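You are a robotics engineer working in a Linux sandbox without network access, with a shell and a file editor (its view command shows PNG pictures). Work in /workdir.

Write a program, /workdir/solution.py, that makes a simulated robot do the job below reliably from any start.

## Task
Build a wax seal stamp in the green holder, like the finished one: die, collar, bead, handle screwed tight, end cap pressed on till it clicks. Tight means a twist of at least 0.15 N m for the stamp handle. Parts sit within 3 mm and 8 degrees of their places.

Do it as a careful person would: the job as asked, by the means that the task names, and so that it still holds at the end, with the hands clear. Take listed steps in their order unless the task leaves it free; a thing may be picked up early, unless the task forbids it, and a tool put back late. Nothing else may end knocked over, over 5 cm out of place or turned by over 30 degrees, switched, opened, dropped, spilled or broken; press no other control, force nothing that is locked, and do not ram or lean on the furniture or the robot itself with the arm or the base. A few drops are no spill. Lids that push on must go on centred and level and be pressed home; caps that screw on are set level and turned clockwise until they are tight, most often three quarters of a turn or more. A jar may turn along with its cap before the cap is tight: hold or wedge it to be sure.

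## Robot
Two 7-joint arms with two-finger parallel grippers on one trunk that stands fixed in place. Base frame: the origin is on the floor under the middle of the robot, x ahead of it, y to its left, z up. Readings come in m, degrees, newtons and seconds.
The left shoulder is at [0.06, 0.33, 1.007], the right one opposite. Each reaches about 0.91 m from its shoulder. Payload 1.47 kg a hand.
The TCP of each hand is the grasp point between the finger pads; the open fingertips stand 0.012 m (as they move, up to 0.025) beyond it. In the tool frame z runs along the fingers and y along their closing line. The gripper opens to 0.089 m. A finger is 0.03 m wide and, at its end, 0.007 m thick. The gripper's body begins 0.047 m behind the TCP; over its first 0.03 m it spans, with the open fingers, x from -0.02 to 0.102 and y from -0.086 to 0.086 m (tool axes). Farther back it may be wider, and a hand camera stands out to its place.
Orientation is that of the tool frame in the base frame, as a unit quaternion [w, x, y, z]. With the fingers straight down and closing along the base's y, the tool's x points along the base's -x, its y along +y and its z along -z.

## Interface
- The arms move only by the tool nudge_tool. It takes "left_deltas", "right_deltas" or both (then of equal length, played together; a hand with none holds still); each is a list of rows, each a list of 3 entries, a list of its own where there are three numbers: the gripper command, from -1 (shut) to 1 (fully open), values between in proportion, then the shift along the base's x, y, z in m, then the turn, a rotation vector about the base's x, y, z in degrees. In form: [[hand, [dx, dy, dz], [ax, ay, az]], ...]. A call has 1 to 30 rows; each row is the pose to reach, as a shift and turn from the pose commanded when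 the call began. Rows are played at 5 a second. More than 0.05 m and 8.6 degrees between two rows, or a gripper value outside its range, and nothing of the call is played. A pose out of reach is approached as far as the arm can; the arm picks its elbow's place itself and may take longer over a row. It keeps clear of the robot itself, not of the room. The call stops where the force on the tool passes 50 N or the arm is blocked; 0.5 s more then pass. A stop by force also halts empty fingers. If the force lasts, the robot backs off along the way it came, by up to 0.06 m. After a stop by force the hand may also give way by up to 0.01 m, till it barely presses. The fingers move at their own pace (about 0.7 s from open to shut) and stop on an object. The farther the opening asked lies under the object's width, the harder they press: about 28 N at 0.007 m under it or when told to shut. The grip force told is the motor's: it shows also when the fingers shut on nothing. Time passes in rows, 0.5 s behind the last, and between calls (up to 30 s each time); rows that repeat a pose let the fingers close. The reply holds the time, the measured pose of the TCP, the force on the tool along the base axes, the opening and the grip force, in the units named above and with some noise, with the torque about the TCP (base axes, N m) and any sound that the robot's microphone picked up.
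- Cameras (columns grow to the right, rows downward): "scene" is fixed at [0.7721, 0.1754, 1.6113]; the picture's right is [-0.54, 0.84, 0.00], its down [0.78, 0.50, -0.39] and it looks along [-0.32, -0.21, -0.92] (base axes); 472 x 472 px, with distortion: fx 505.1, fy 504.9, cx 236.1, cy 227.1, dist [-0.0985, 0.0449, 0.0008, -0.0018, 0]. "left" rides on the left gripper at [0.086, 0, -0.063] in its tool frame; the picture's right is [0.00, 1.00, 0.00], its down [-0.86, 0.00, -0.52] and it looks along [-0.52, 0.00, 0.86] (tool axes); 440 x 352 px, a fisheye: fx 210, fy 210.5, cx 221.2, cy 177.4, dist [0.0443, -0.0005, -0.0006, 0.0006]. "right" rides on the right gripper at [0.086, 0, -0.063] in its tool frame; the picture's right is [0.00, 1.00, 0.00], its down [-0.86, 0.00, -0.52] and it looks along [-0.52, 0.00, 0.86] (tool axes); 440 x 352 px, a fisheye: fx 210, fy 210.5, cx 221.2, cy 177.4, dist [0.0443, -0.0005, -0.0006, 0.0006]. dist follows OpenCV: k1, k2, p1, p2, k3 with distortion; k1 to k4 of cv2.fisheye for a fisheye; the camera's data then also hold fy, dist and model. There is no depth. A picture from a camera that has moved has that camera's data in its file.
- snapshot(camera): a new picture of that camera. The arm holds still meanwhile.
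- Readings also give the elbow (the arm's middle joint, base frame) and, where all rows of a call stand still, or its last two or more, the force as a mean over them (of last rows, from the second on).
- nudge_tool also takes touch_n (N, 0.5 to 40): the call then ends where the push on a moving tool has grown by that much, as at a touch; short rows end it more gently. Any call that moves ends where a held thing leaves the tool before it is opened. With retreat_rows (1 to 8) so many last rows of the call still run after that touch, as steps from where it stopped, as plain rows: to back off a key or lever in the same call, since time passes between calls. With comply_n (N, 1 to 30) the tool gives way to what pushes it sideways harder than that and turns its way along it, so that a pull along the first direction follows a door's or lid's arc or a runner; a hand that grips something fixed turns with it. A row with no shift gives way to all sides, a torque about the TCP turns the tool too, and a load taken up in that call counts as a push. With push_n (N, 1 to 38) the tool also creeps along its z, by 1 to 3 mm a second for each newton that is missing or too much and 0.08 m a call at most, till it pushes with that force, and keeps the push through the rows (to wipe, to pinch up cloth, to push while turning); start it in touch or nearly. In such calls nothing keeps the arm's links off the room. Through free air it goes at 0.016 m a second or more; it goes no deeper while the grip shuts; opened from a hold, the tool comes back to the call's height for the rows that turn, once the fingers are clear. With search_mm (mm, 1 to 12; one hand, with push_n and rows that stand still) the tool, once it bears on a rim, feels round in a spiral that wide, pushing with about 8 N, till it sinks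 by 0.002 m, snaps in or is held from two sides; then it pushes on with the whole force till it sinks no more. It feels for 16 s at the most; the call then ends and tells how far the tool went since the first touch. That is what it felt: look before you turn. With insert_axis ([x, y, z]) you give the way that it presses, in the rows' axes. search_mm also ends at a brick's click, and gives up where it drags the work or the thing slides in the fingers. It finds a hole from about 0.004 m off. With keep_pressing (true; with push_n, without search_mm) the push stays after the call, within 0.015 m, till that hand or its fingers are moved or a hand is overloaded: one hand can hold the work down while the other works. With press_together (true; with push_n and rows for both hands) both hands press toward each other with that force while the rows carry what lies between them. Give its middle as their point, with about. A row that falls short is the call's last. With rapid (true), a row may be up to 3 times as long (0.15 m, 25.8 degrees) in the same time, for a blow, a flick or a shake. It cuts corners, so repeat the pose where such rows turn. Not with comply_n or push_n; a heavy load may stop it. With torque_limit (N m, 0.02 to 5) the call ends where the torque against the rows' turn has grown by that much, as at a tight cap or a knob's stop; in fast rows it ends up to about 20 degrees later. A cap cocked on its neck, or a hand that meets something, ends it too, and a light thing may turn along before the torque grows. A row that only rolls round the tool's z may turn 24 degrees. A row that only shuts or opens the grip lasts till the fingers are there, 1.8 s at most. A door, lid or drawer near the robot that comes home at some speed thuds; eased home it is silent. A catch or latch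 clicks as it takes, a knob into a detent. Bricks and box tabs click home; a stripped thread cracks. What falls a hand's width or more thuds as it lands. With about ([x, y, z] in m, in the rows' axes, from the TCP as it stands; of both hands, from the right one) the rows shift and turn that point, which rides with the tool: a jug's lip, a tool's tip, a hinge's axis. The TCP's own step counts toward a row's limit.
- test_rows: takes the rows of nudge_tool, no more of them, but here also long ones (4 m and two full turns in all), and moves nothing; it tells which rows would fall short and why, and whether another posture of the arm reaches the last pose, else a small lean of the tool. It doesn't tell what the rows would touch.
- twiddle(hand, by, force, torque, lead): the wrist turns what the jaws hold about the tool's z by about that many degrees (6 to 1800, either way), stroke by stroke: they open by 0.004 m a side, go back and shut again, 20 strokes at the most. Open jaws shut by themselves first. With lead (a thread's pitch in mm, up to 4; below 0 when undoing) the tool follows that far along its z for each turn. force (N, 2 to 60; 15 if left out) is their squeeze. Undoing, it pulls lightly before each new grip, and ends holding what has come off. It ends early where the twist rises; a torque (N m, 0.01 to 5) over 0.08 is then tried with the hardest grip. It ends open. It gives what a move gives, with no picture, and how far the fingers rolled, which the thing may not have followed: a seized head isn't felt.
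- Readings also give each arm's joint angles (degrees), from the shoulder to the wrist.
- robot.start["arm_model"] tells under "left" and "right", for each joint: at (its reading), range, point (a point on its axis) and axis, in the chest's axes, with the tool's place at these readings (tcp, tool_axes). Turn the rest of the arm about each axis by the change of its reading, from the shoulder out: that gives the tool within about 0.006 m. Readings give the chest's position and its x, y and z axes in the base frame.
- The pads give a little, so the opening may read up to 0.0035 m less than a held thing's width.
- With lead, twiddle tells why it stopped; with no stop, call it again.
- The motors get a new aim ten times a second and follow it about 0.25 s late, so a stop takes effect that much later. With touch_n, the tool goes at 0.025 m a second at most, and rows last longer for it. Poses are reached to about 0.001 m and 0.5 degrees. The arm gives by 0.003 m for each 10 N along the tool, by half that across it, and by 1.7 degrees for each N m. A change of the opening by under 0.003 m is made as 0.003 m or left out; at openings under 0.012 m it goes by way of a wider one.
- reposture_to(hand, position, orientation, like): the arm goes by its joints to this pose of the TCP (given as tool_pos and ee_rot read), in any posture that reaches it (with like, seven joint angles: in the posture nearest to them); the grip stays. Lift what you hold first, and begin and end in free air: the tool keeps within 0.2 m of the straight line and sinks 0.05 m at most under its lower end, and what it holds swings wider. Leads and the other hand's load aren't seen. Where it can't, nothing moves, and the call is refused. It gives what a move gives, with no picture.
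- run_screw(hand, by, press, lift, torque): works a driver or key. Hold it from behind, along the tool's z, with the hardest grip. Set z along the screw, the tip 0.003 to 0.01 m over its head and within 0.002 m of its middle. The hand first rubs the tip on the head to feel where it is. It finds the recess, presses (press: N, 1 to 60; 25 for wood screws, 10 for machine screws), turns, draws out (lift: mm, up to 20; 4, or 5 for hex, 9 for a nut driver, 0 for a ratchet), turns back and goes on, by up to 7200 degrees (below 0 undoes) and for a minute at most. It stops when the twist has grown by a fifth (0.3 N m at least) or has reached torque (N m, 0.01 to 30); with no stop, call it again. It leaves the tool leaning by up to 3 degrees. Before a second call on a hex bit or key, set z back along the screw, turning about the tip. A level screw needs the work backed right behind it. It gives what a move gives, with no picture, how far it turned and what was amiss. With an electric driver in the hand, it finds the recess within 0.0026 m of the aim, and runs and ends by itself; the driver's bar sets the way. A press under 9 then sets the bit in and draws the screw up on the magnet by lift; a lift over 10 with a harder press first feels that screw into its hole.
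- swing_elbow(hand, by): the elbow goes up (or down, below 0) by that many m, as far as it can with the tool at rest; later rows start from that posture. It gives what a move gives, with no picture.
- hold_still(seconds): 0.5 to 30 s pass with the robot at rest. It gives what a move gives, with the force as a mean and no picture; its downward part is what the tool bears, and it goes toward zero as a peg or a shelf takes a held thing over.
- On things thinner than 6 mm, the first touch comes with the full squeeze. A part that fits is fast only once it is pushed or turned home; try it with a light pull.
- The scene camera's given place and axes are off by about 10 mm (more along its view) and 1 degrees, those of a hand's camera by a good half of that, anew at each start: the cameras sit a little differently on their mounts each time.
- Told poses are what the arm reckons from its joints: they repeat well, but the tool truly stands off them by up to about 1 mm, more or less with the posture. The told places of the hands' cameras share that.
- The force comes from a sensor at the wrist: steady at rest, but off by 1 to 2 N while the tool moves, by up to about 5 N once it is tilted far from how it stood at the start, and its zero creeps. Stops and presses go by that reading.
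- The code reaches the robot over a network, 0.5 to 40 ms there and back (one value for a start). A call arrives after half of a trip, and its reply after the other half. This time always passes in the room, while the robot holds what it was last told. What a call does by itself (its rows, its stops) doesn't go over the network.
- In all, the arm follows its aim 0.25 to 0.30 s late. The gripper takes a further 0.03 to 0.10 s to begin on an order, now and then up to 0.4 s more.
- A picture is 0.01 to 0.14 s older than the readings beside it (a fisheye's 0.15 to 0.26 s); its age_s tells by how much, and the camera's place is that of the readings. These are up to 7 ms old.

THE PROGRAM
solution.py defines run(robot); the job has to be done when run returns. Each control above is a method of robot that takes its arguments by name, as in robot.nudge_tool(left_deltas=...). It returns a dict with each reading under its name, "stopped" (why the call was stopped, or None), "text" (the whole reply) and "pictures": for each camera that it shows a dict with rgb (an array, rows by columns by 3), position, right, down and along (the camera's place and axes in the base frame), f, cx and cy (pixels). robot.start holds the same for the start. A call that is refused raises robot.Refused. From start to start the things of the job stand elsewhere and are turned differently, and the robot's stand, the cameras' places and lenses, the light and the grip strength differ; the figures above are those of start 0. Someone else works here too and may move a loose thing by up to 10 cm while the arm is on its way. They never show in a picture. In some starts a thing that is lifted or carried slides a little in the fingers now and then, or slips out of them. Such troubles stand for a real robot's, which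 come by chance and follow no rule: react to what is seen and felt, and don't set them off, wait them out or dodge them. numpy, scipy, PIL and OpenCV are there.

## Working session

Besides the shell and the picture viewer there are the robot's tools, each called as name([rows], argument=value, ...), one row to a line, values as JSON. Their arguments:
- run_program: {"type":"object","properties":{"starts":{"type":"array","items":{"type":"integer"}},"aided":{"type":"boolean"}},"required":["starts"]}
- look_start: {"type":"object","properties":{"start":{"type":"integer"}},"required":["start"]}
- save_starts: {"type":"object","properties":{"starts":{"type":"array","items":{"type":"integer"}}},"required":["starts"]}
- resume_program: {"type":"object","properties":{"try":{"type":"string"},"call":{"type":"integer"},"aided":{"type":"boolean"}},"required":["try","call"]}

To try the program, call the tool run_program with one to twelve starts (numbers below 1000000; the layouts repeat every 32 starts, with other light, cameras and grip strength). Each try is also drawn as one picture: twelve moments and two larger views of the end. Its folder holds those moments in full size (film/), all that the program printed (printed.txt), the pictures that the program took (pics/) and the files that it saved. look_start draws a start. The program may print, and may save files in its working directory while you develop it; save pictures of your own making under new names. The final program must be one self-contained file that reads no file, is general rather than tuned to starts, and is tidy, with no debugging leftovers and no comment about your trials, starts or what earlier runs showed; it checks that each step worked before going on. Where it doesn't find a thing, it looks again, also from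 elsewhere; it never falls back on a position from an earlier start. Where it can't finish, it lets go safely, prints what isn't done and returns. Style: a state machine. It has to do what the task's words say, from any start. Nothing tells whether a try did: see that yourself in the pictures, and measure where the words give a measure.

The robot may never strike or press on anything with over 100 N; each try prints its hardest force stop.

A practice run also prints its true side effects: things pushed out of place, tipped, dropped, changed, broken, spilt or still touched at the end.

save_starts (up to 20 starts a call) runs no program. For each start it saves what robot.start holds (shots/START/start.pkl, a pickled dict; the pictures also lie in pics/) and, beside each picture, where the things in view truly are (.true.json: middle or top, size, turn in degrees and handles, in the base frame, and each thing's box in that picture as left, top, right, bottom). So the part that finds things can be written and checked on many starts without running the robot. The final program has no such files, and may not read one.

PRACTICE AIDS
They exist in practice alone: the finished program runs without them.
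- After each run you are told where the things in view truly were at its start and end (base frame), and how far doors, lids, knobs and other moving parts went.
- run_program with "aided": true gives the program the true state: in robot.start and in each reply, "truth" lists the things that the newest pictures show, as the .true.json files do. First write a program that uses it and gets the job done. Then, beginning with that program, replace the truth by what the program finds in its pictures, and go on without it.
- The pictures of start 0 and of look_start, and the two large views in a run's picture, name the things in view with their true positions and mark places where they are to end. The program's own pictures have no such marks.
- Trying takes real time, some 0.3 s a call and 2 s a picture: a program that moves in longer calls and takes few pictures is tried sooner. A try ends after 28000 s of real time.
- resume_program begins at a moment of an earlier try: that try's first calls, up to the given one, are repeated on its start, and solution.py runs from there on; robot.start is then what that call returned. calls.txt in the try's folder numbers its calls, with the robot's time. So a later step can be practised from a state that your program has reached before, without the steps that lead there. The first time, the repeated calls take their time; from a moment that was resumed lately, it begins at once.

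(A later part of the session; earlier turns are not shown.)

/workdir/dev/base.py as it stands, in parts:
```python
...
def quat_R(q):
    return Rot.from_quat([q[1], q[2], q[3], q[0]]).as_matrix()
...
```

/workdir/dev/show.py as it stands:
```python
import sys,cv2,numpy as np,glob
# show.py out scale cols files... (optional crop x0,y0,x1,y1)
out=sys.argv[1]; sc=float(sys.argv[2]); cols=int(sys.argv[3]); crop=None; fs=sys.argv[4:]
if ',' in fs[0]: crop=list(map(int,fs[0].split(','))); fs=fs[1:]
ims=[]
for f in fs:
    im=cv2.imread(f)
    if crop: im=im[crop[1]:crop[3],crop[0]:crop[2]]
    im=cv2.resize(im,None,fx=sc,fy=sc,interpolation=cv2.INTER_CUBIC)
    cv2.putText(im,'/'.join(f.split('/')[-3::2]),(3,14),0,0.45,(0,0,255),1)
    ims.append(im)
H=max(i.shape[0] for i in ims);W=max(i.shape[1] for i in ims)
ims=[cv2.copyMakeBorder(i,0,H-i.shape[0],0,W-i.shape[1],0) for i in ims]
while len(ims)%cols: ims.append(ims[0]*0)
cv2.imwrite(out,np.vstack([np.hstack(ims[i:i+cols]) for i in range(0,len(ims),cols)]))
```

View /workdir/dev/v.png

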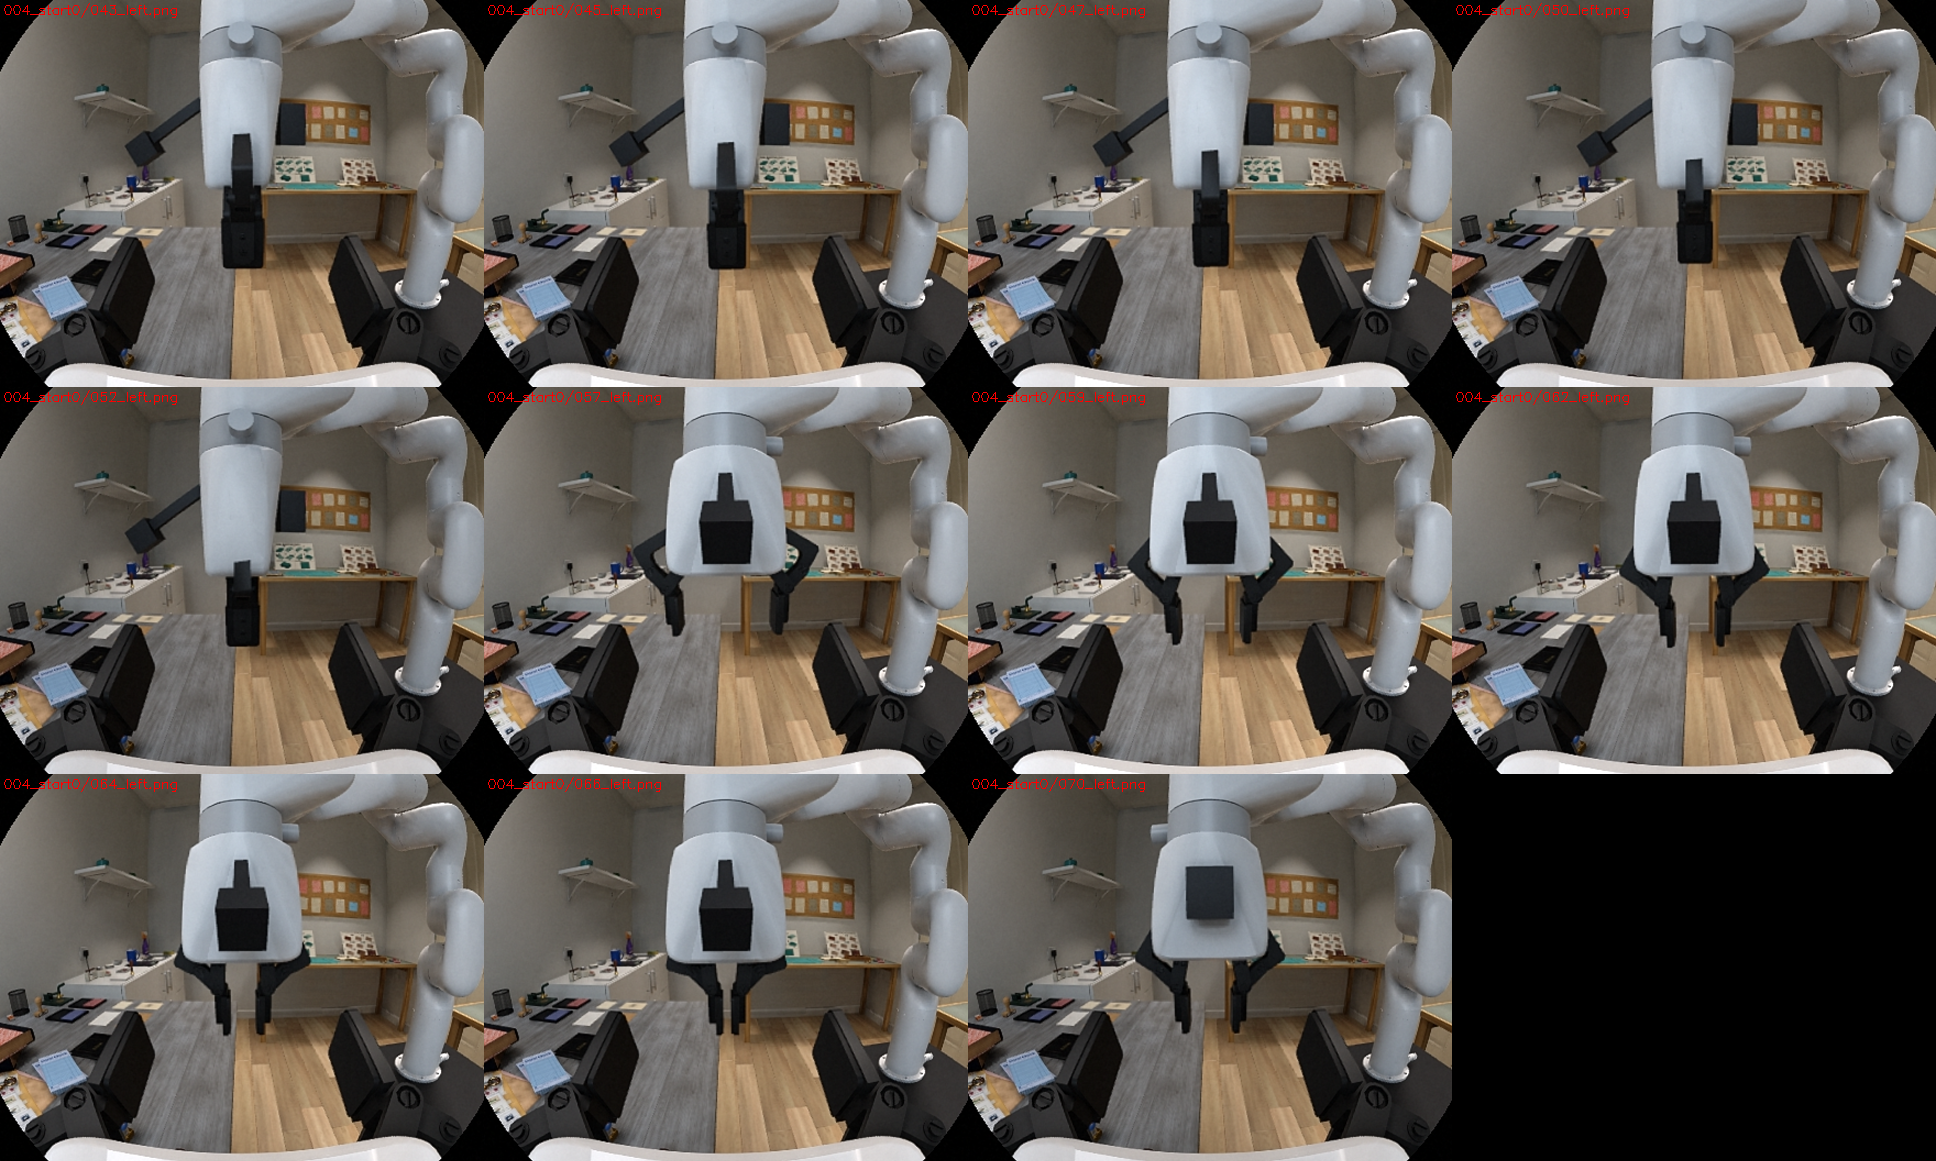

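```bash
cd /workdir && cat > dev/cam.py <<'E'
import numpy as np, cv2
class Cam:
    def __init__(s,pic):
        s.p=np.array(pic['position'],float)
        R=np.array([pic['right'],pic['down'],pic['along']],float).T
        u,_,v=np.linalg.svd(R); s.R=u@v
        s.f=np.array([pic['f'],pic['fy']]); s.c=np.array([pic['cx'],pic['cy']]); s.k=np.array(pic['dist'],float); s.fish=pic['model']=='fisheye'
        s.rgb=pic['rgb']
    def project(s,P):
        q=(np.asarray(P)-s.p)@s.R
        x,y,z=q[...,0],q[...,1],q[...,2]
        k=s.k
        if s.fish:
            r=np.hypot(x,y)+1e-12; t=np.arctan2(r,z); t2=t*t
            d=t*(1+t2*(k[0]+t2*(k[1]+t2*(k[2]+t2*k[3]))))/r
            return np.stack([x*d,y*d],-1)*s.f+s.c
        x=x/z;y=y/z;r2=x*x+y*y
        d=1+r2*(k[0]+r2*(k[1]+r2*k[4]))
        return np.stack([x*d+2*k[2]*x*y+k[3]*(r2+2*x*x),y*d+k[2]*(r2+2*y*y)+2*k[3]*x*y],-1)*s.f+s.c
def rect(cam,o,u,v,ur,vr,res,grid=0.01):
    U,V=np.meshgrid(np.arange(ur[0],ur[1],res),np.arange(vr[0],vr[1],res))
    P=np.array(o)+U[...,None]*np.array(u)+V[...,None]*np.array(v)
    uv=cam.project(P).astype(np.float32)
    im=cv2.remap(cam.rgb[:,:,::-1].copy(),uv[...,0],uv[...,1],cv2.INTER_CUBIC)
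    if grid:
        o2=im.copy()
        for a in np.arange(np.ceil(ur[0]/grid),ur[1]/grid):
            x=int(round((a*grid-ur[0])/res)); cv2.line(o2,(x,0),(x,9999),(0,0,255) if a==0 else (0,255,255),1)
        for a in np.arange(np.ceil(vr[0]/grid),vr[1]/grid):
            y=int(round((a*grid-vr[0])/res)); cv2.line(o2,(0,y),(9999,y),(0,0,255) if a==0 else (0,255,255),1)
        im=cv2.addWeighted(im,0.7,o2,0.3,0)
    return im
E
cat > dev/g.py <<'E'
import sys; sys.path.insert(0,'dev')
from base import *; from cam import *
out=[o for o in pickle.load(open('runs/004_start0/out.pkl','rb')) if o['tag']=='grip']
ims=[]
for i,ax in [(2,0),(5,1),(7,1),(8,1)]:
    o=out[i]; R=quat_R(o['last']['right_ee_rot']); p=np.array(o['last']['right_tool_pos'])
    c=Cam(o['pic']); c.rgb=(255*(c.rgb/255.)**0.6).astype(np.uint8)
    ims.append(rect(c,p,R[:,ax],R[:,2],(-0.08,0.12) if ax==0 else (-0.1,0.1),(-0.26,0.04),0.0004))
cv2.imwrite('dev/v.png',np.hstack(ims))
E
python3 dev/g.py
```

```text
(no output)
```

View /workdir/dev/v.png

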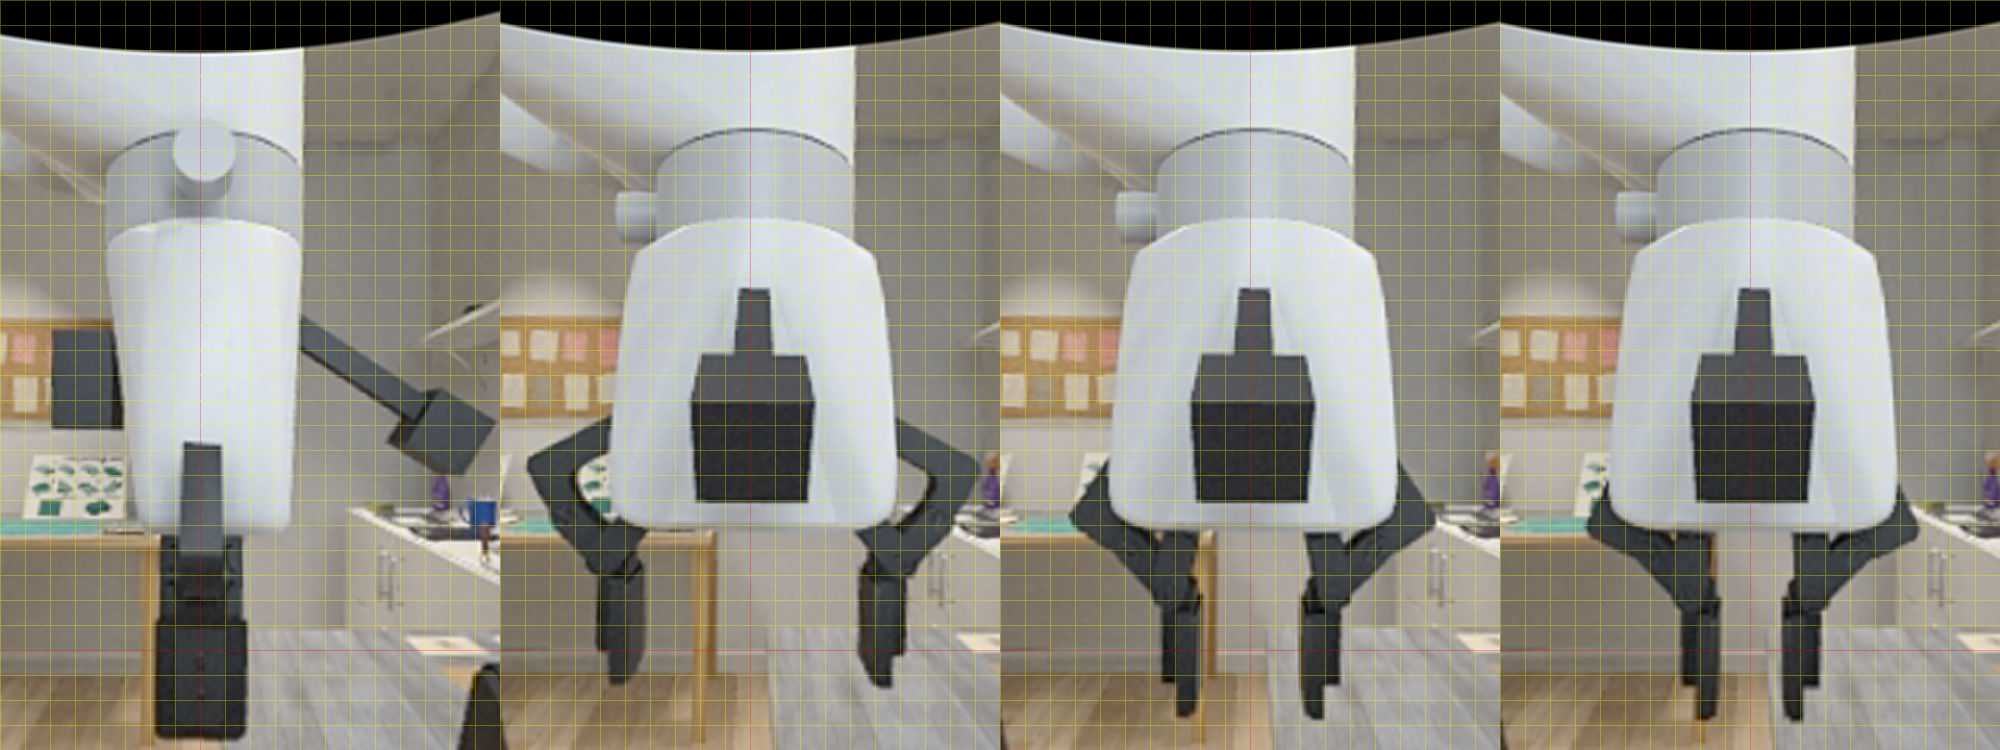

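```bash
cd /workdir && python3 dev/show.py dev/v.png 1.1 4 $(ls runs/004_start0/pics/*.png | tail -24 | head -12)
```

```text
(no output)
```

View /workdir/dev/v.png

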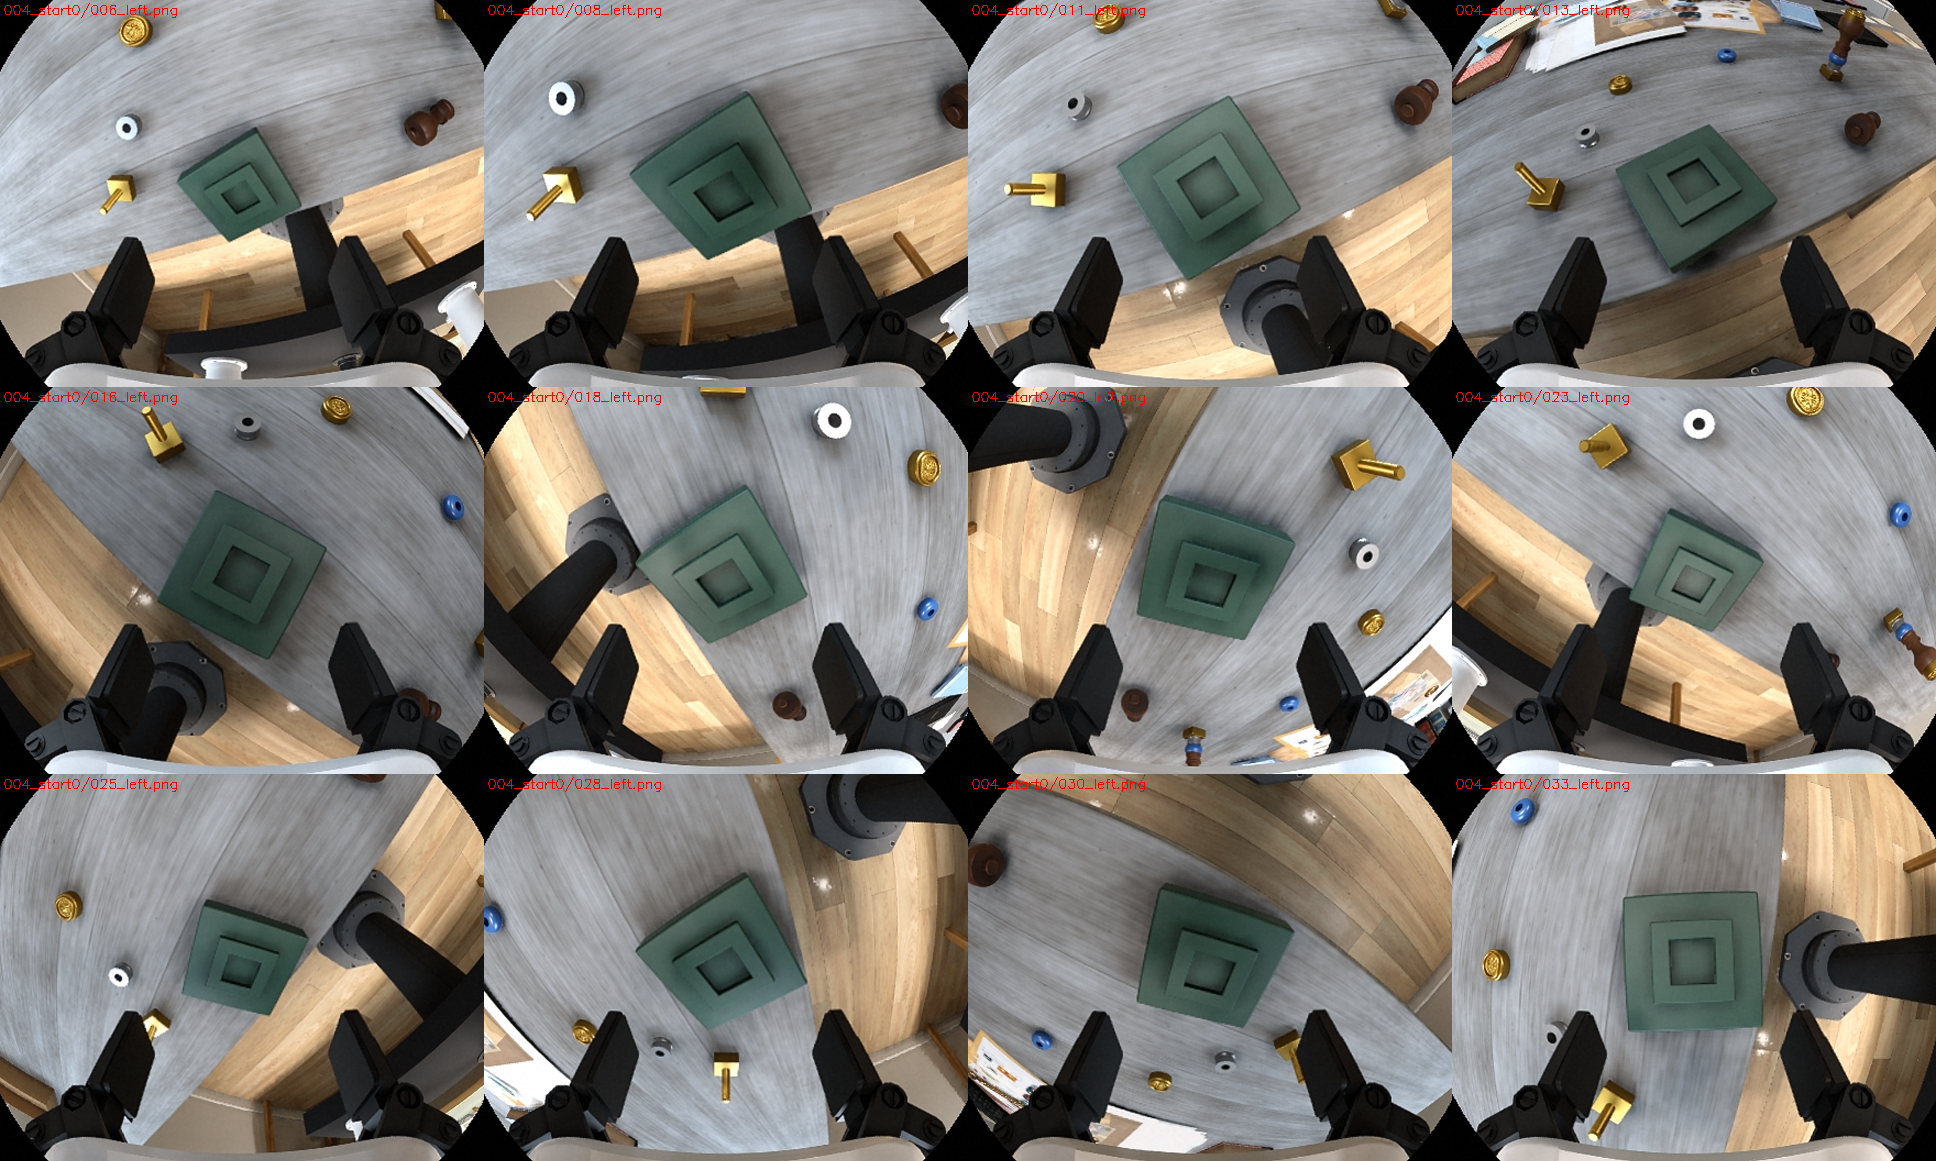

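```bash
cd /workdir && cat > dev/vis0.py <<'E'
import numpy as np, cv2
from scipy.spatial.transform import Rotation as Rot
def unit(v):
    v=np.asarray(v,float); return v/(np.linalg.norm(v,axis=-1,keepdims=True)+1e-12)
def rv(v): return Rot.from_rotvec(v).as_matrix()
class View:
    def __init__(s,pic,mount=None):
        s.p0=np.array(pic['position'],float)
        u,_,v=np.linalg.svd(np.array([pic['right'],pic['down'],pic['along']],float).T); s.R0=u@v
        s.f=np.array([pic['f'],pic['fy']]); s.c=np.array([pic['cx'],pic['cy']]); s.k=np.array(pic['dist'],float); s.fish=pic['model']=='fisheye'
        s.rgb=pic['rgb'].astype(np.float32)
        s.mount=np.zeros(6) if mount is None else mount
    @property
    def p(s): return s.p0+s.R0@s.mount[:3]
    @property
    def R(s): return s.R0@rv(s.mount[3:])
    def project(s,P):
        q=(np.asarray(P)-s.p)@s.R
        x,y,z=q[...,0],q[...,1],q[...,2]; k=s.k
        if s.fish:
            r=np.hypot(x,y)+1e-12; t=np.arctan2(r,z); t2=t*t
            d=t*(1+t2*(k[0]+t2*(k[1]+t2*(k[2]+t2*k[3]))))/r
            return np.stack([x*d,y*d],-1)*s.f+s.c
        x=x/z;y=y/z;r2=x*x+y*y
        d=1+r2*(k[0]+r2*(k[1]+r2*k[4]))
        return np.stack([x*d+2*k[2]*x*y+k[3]*(r2+2*x*x),y*d+k[2]*(r2+2*y*y)+2*k[3]*x*y],-1)*s.f+s.c
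    def sample(s,img,uv):
        uv=uv.astype(np.float32)
        return cv2.remap(img,uv[...,0],uv[...,1],cv2.INTER_CUBIC,borderMode=cv2.BORDER_REPLICATE)
class Box:
    def __init__(s,half,z0,z1,pocket=0):
        s.h=np.array([half,half,(z1-z0)/2]); s.c=np.array([0,0,(z0+z1)/2]); s.pocket=pocket
    def inside(s,P,m=0):
        d=np.abs(P-s.c); r=(d<s.h+m).all(-1)
        if s.pocket: r&=~(d[...,:2]<s.pocket-m).all(-1)
        return r
    def contour(s,eye,n=12):
        out=[]; E=np.eye(3); e=eye-s.c
        for a in range(3):
            b,c=(a+1)%3,(a+2)%3
            for sb in(-1,1):
                for sc in(-1,1):
                    vb,vc=sb*e[b]>s.h[b],sc*e[c]>s.h[c]
                    if not(vb or vc): continue
                    t=np.linspace(-0.88,0.88,n if a<2 else 3)*s.h[a]*(1 if a<2 else 0.6)
                    P=s.c+t[:,None]*E[a]+sb*s.h[b]*E[b]+sc*s.h[c]*E[c]
                    out+= [np.r_[p,E[a],sb*E[b]+sc*E[c],vb!=vc] for p in P]
        if s.pocket:
            for a in range(2):
                for sb in(-1,1):
                    t=np.linspace(-0.8,0.8,n//2)*s.pocket
                    P=s.c+t[:,None]*E[a]+sb*s.pocket*E[1-a]+s.h[2]*E[2]
                    out+=[np.r_[p,E[a],E[2],0] for p in P]
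        return np.array(out)
class Lathe:
    def __init__(s,prof,bore=0):
        s.prof=np.array(prof,float); s.bore=bore
    def inside(s,P,m=0):
        r=np.hypot(P[...,0],P[...,1]); z=P[...,2]; p=s.prof
        return (z>p[0,1]-m)&(z<p[-1,1]+m)&(r<np.interp(z,p[:,1],p[:,0])+m)
    def contour(s,eye,n=40):
        p=np.vstack([[0,s.prof[0,1]],s.prof,[0,s.prof[-1,1]]])
        d=np.diff(p,axis=0); N=unit(np.c_[d[:,1],-d[:,0]])
        rho,phi0=np.hypot(eye[0],eye[1]),np.arctan2(eye[1],eye[0])
        off=N[:,0]*p[:-1,0]-N[:,1]*(eye[2]-p[:-1,1])
        phi=np.arange(n)*2*np.pi/n; cs=np.cos(phi-phi0)
        face=N[:,0,None]*rho*cs-off[:,None]>0
        out=[]
        for j in range(1,len(p)-1):
            if N[j-1,0]*N[j,1]-N[j-1,1]*N[j,0]<=0: continue
            sil=face[j-1]!=face[j]; keep=sil|(face[j]&(N[j-1]@N[j]<0.5))
            m=N[j-1]+N[j]; c,sn=np.cos(phi[keep]),np.sin(phi[keep]); o=np.ones_like(c)
            out.append(np.c_[p[j,0]*c,p[j,0]*sn,p[j,1]*o,-sn,c,0*o,m[0]*c,m[0]*sn,m[1]*o,sil[keep]])
        for j in range(len(d)):
            if N[j,0]*rho<=abs(off[j]): continue
            k=max(1,int(np.linalg.norm(d[j])/0.0015)); q=p[j]+d[j]*((np.arange(k)+0.5)/k)[:,None]; o=np.ones(k)
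            for a in phi0+np.array([-1,1])*np.arccos(off[j]/(N[j,0]*rho)):
                c,sn=np.cos(a),np.sin(a); t=unit(d[j])
                out.append(np.c_[q[:,0]*c,q[:,0]*sn,q[:,1],t[0]*c*o,t[0]*sn*o,t[1]*o,N[j,0]*c*o,N[j,0]*sn*o,N[j,1]*o,o])
        if s.bore and eye[2]>p[-1,1]:
            c,sn=np.cos(phi[::2]),np.sin(phi[::2]); o=np.ones_like(c)
            out.append(np.c_[s.bore*c,s.bore*sn,p[-1,1]*o,-sn,c,0*o,-c,-sn,0*o,0*o])
        return np.vstack(out)
def contour(shape,p,R,view):
    eye=(view.p-p)@R
    C=np.vstack([b.contour(eye) for b in shape])
    ray=unit(eye-C[:,:3])
    S=C[:,None,:3]+ray[:,None]*np.arange(0.0007,0.06,0.0007)[:,None]
    vis=~np.any([b.inside(S,-0.0002).any(1) for b in shape],0)
    return C[vis]
E
cat > dev/h.py <<'E'
import sys; sys.path.insert(0,'dev')
from base import *; from vis0 import *
out=[o for o in pickle.load(open('runs/004_start0/out.pkl','rb')) if o['tag']=='holder']
mount=np.zeros(6)
V=[View(o['pic'],mount) for o in out]
def shape(d): return [Box(d[0],0,d[1]),Box(d[2],d[1],d[3],d[4])]
x=np.r_[np.zeros(6),0.574,0.085,0.76,np.radians(12),0.0425,0.021,0.025,0.027,0.013]
def pts(x,v,keep=None):
    mount[:]=x[:6]; R=rv([0,0,x[9]]); p=x[6:9]
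    return p,R
for it,L in enumerate([14,10,6,4,3,2.5,2.5,2.5]):
    J=[];r=[];tag=[]
    for v in V:
        p,R=pts(x,v); sh=shape(x[10:]); C=contour(sh,p,R,v)
        d0=x[10:].copy()
        isb=(np.abs(C[:,:2]).max(1)>d0[0]-1e-6)
        isp=(np.abs(C[:,:2]).max(1)<d0[4]+1e-6)
        sil=(C[:,9]>0)&isb
        m=sil if it<3 else (C[:,2]>d0[3]-1e-6)|isb
        C,isb,isp,sil=C[m],isb[m],isp[m],sil[m]
        def proj(x):
            p,R=pts(x,v); d=x[10:]
            Q=C[:,:3].copy()
            Q[:,:2]*=np.where(isb,d[0]/d0[0],np.where(isp,d[4]/d0[4],d[2]/d0[2]))[:,None]
            Q[:,2]*=np.where(isb,d[1]/d0[1],d[3]/d0[3])
            return v.project(Q@R.T+p)
        uv=proj(x); P=C[:,:3]@R.T+p
        t=unit(v.project(P+1e-4*C[:,3:6]@R.T)-uv); n=np.c_[t[:,1],-t[:,0]]
        ray=unit(P-v.p); o=np.cross(C[:,3:6]@R.T,ray); o*=np.sign((o*(C[:,6:9]@R.T)).sum(1))[:,None]
        n*=np.sign(((v.project(P+1e-4*o)-uv)*n).sum(1))[:,None]
        ts=np.arange(-L-2,L+2.01,0.25)
        prof=np.mean([v.sample(v.rgb,uv[:,None]+n[:,None]*ts[:,None]+t[:,None]*k) for k in(-1,0,1)],0)
        g=np.linalg.norm(prof[:,10:-6]-prof[:,6:-10],axis=-1)
        gr=np.clip((prof[...,1]-prof[...,0])/(prof.sum(-1)+30)/0.06,0,1)
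        st=np.clip(gr[:,:-16]-gr[:,16:],0,1)
        sc=np.where(sil[:,None],np.sqrt(g)*st,g)
        i=np.clip(sc.argmax(1),1,sc.shape[1]-2); a=np.arange(len(i))
        w=np.clip(np.arange(-4,5)+i[:,None],0,g.shape[1]-1); G=g[a[:,None],w]; G=np.maximum(G-0.5*G.max(1,keepdims=True),0)
        off=(ts[8:-8][w]*G).sum(1)/(G.sum(1)+1e-9)
        ok=np.where(sil,st[a,i]>0.3,g[a,i]>8)
        Jv=np.array([((proj(x+1e-5*e)-uv)*n).sum(1)/1e-5 for e in np.eye(len(x))]).T
        J.append(Jv[ok]); r.append(off[ok]); tag.append(sil[ok])
        v.dbg=(uv[ok],uv[ok]+n[ok]*off[ok,None])
    J=np.vstack(J); r=np.concatenate(r); tag=np.concatenate(tag)
    pr=np.r_[[1/0.01]*3,[1/0.02]*3,[0]*4,[1/0.002 if it>2 else 1e6]*5]
    dx=np.zeros(len(x))
    for k in range(10):
        w=1/(1+((r-J@dx)/(L/6))**2)
        A=J.T@(J*w[:,None])+np.diag(pr**2)*0.1
        dx=np.linalg.solve(A,J.T@(w*r))
    x+=dx
    print(it,len(r),np.median(np.abs(r[tag])).round(3),np.median(np.abs(r[~tag])).round(3),np.round(x[:3]*1e3,2),np.round(np.degrees(x[3:6]),2),np.round(x[6:9],4),np.degrees(x[9]).round(2),np.round(x[10:]*1e3,2))
ims=[]
for v in V[:8]:
    im=cv2.resize(v.rgb[90:270,130:310,::-1].astype(np.uint8),None,fx=2.6,fy=2.6,interpolation=cv2.INTER_CUBIC)
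    for a,b in zip(*v.dbg):
        a=(a-[130,90]+0.5)*2.6-0.5
        cv2.circle(im,tuple((a*16).astype(int)),16,(0,0,255),-1,cv2.LINE_AA,4)
    ims.append(im)
cv2.imwrite('dev/v.png',np.vstack([np.hstack(ims[:4]),np.hstack(ims[4:])]))
E
python3 dev/h.py
```

```text
0 679 4.289 nan [0.1  5.23 3.42] [-0.    0.64 -0.33] [0.5738 0.086  0.7604] 12.65 [42.5 21.  25.  27.  13. ]
1 676 0.313 nan [0.19 5.25 3.58] [0.06 0.62 0.08] [0.5738 0.086  0.7602] 12.28 [42.5 21.  25.  27.  13. ]
2 676 0.32 nan [0.23 5.19 3.62] [0.04 0.6  0.25] [0.5738 0.086  0.7602] 12.1 [42.5 21.  25.  27.  13. ]
3 1701 0.316 1.195 [0.66 4.5  6.87] [-0.15  0.45  0.37] [0.5738 0.0862 0.7619] 11.96 [41.61 19.26 23.18 23.91 13.2 ]
4 1702 0.297 0.274 [0.68 4.53 7.33] [-0.13  0.44  0.41] [0.5738 0.0862 0.7618] 11.93 [41.5  19.27 23.13 23.97 13.16]
5 1703 0.286 0.284 [0.71 4.53 7.51] [-0.13  0.43  0.41] [0.5738 0.0862 0.7618] 11.94 [41.46 19.25 23.1  23.96 13.14]
6 1701 0.287 0.28 [0.7  4.53 7.52] [-0.13  0.44  0.4 ] [0.5738 0.0862 0.7618] 11.94 [41.45 19.25 23.1  23.95 13.14]
7 1702 0.286 0.28 [0.71 4.53 7.49] [-0.13  0.43  0.4 ] [0.5738 0.0862 0.7618] 11.95 [41.47 19.25 23.1  23.96 13.15]
numpy/_core/fromnumeric.py:3860: RuntimeWarning: Mean of empty slice.
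  return _methods._mean(a, axis=axis, dtype=dtype,
numpy/_core/_methods.py:144: RuntimeWarning: invalid value encountered in scalar divide
  ret = ret.dtype.type(ret / rcount)
```

View /workdir/dev/v.png

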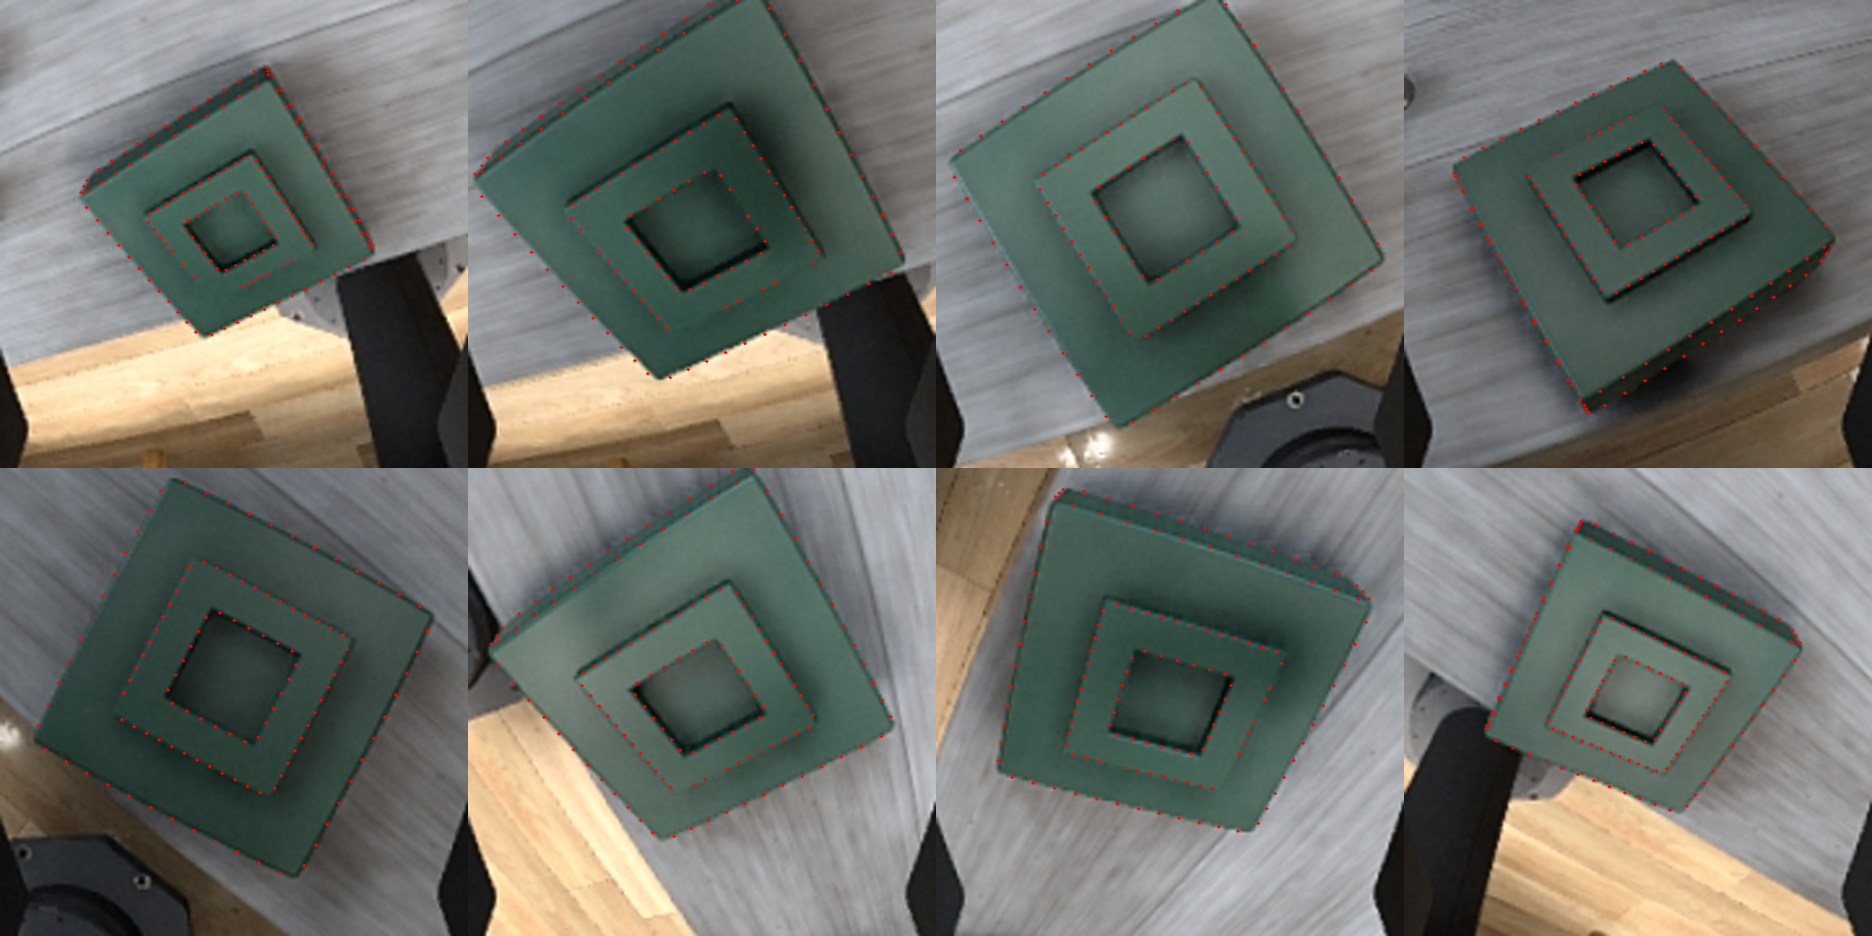

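```bash
cd /workdir && cat > dev/h2.py <<'E'
import sys; sys.path.insert(0,'dev')
from base import *; from vis0 import *
out=[o for o in pickle.load(open('runs/004_start0/out.pkl','rb')) if o['tag']=='holder']
mount=np.r_[np.array([0.71,4.53,7.4])*1e-3,np.radians([-0.13,0.43,0.4])]
V=[View(o['pic'],mount) for o in out]
R=rv([0,0,np.radians(11.95)]); p=np.array([0.5738,0.0862,0.7618])
ims=[]
for z in (0.0192,0.024):
  for v in (V[2],V[4],V[11],V[6]):
    g=np.arange(-0.048,0.048,0.0002)
    X,Y=np.meshgrid(g,g)
    P=np.stack([X,Y,X*0+z],-1)@R.T+p
    im=v.sample(v.rgb,v.project(P)).clip(0,255).astype(np.uint8)[:,:,::-1].copy()
    o=im.copy()
    for a in ((0.0425,) if z<0.02 else (0.023,0.013)):
        k=int(round(a/0.0002)); cv2.rectangle(o,(240-k,240-k),(240+k,240+k),(0,0,255),1)
    ims.append(cv2.addWeighted(im,0.6,o,0.4,0))
cv2.imwrite('dev/v.png',np.vstack([np.hstack(ims[:4]),np.hstack(ims[4:])]))
E
python3 dev/h2.py
```

```text
(no output)
```

View /workdir/dev/v.png

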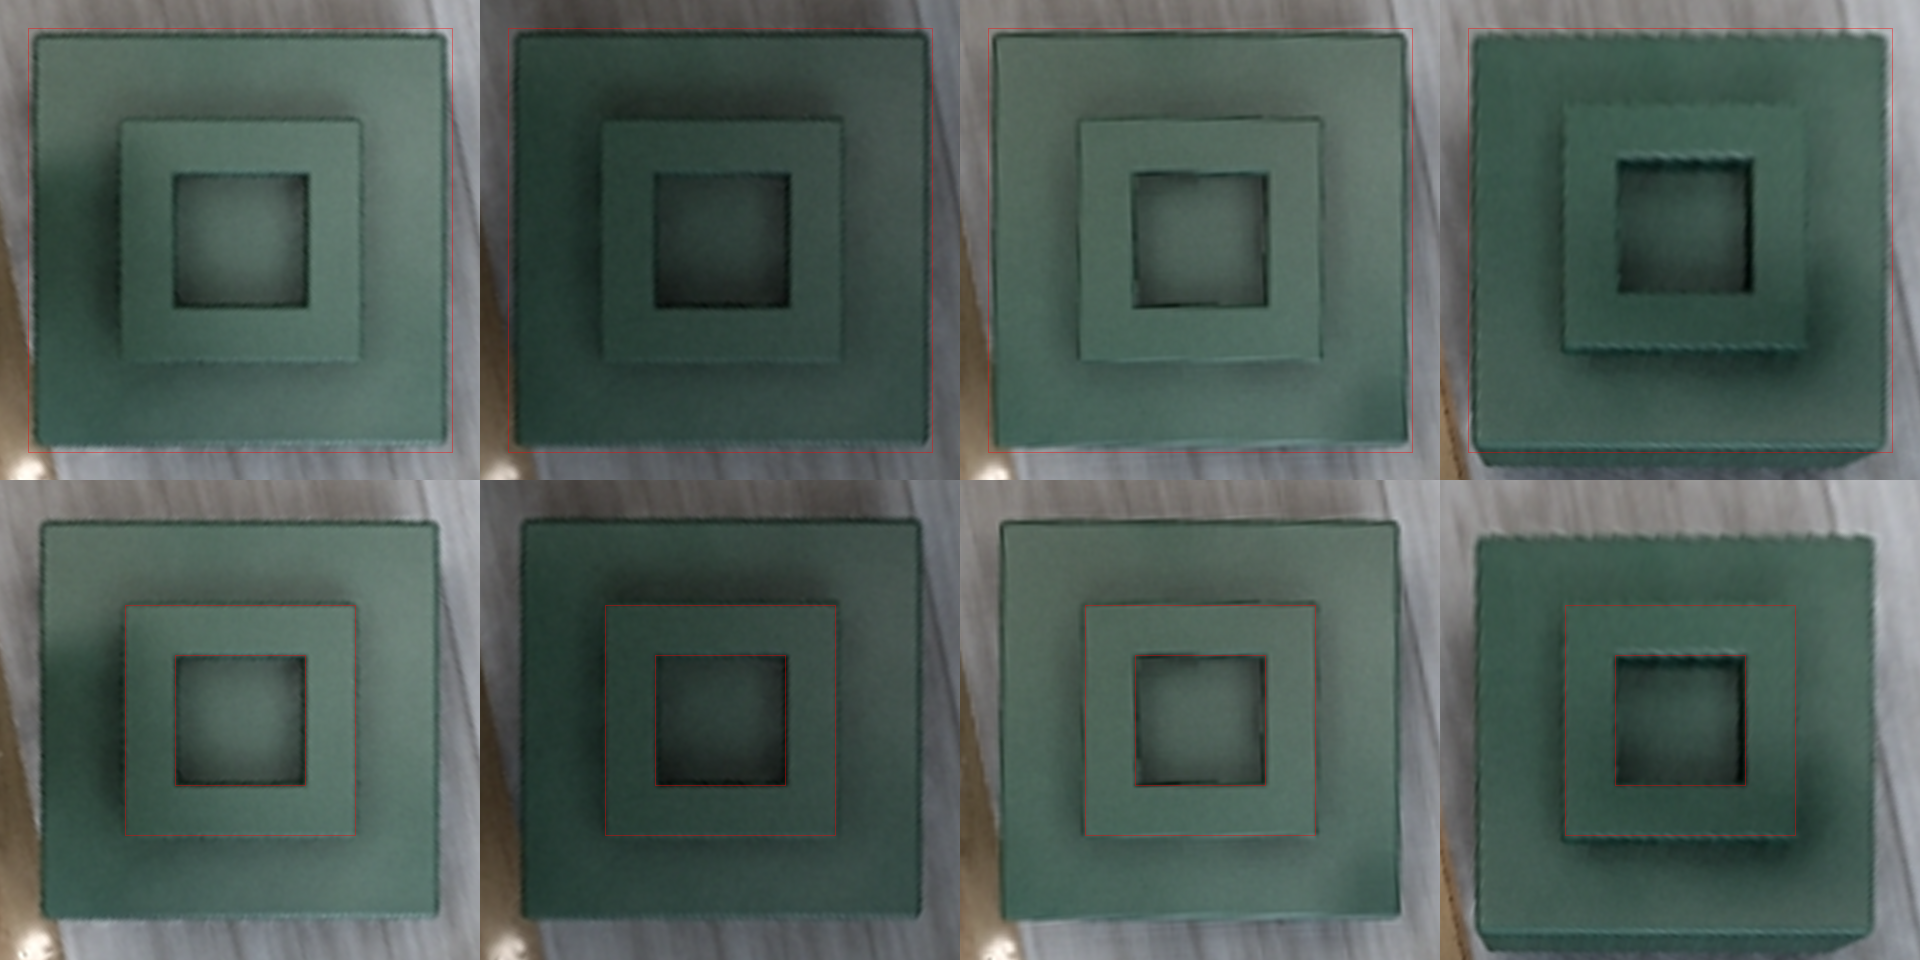

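```bash
cd /workdir && cat >> dev/h.py <<'E'
for v in V:
    uv,m=v.dbg
    print(len(uv),np.round(np.linalg.norm(uv-m,axis=1)[:96].reshape(-1,12).mean(1),2) if len(uv)>=96 else '')
v=V[2]
im=cv2.resize(v.rgb[80:270,125:315,::-1].astype(np.uint8),None,fx=6,fy=6,interpolation=cv2.INTER_NEAREST)
for a,b in zip(*v.dbg):
    a=(a-[125,80]+0.5)*6-0.5;b=(b-[125,80]+0.5)*6-0.5
    cv2.circle(im,tuple((a*16).astype(int)),32,(0,0,255),-1,cv2.LINE_AA,4)
    cv2.circle(im,tuple((b*16).astype(int)),24,(0,255,255),-1,cv2.LINE_AA,4)
cv2.imwrite('dev/v.png',im)
E
python3 dev/h.py 2>/dev/null | tail -13
```

```text
142 [0.17 0.52 0.19 0.19 0.59 0.53 0.45 0.26]
129 [0.95 0.9  0.15 0.56 1.02 0.65 0.41 0.44]
120 [0.13 0.47 0.15 0.16 0.36 0.46 0.14 0.54]
147 [0.33 0.71 0.32 1.67 0.73 0.34 0.24 0.14]
119 [0.51 0.36 0.14 0.56 0.06 0.58 0.38 0.1 ]
136 [0.18 0.08 0.98 0.33 0.39 0.32 0.79 0.55]
132 [0.2  0.66 0.13 0.48 0.25 0.33 0.47 0.39]
153 [0.58 0.38 1.09 0.12 0.39 0.65 0.23 0.27]
129 [0.14 0.31 0.32 0.32 0.92 0.28 0.3  0.36]
124 [0.15 1.11 0.65 0.64 0.13 0.15 0.14 0.43]
133 [0.39 0.53 0.21 0.98 0.27 0.21 0.68 0.44]
120 [0.3  0.37 0.33 0.19 0.27 0.42 0.21 0.63]
118 [0.7  0.09 0.53 0.6  0.25 0.62 0.17 0.21]
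```

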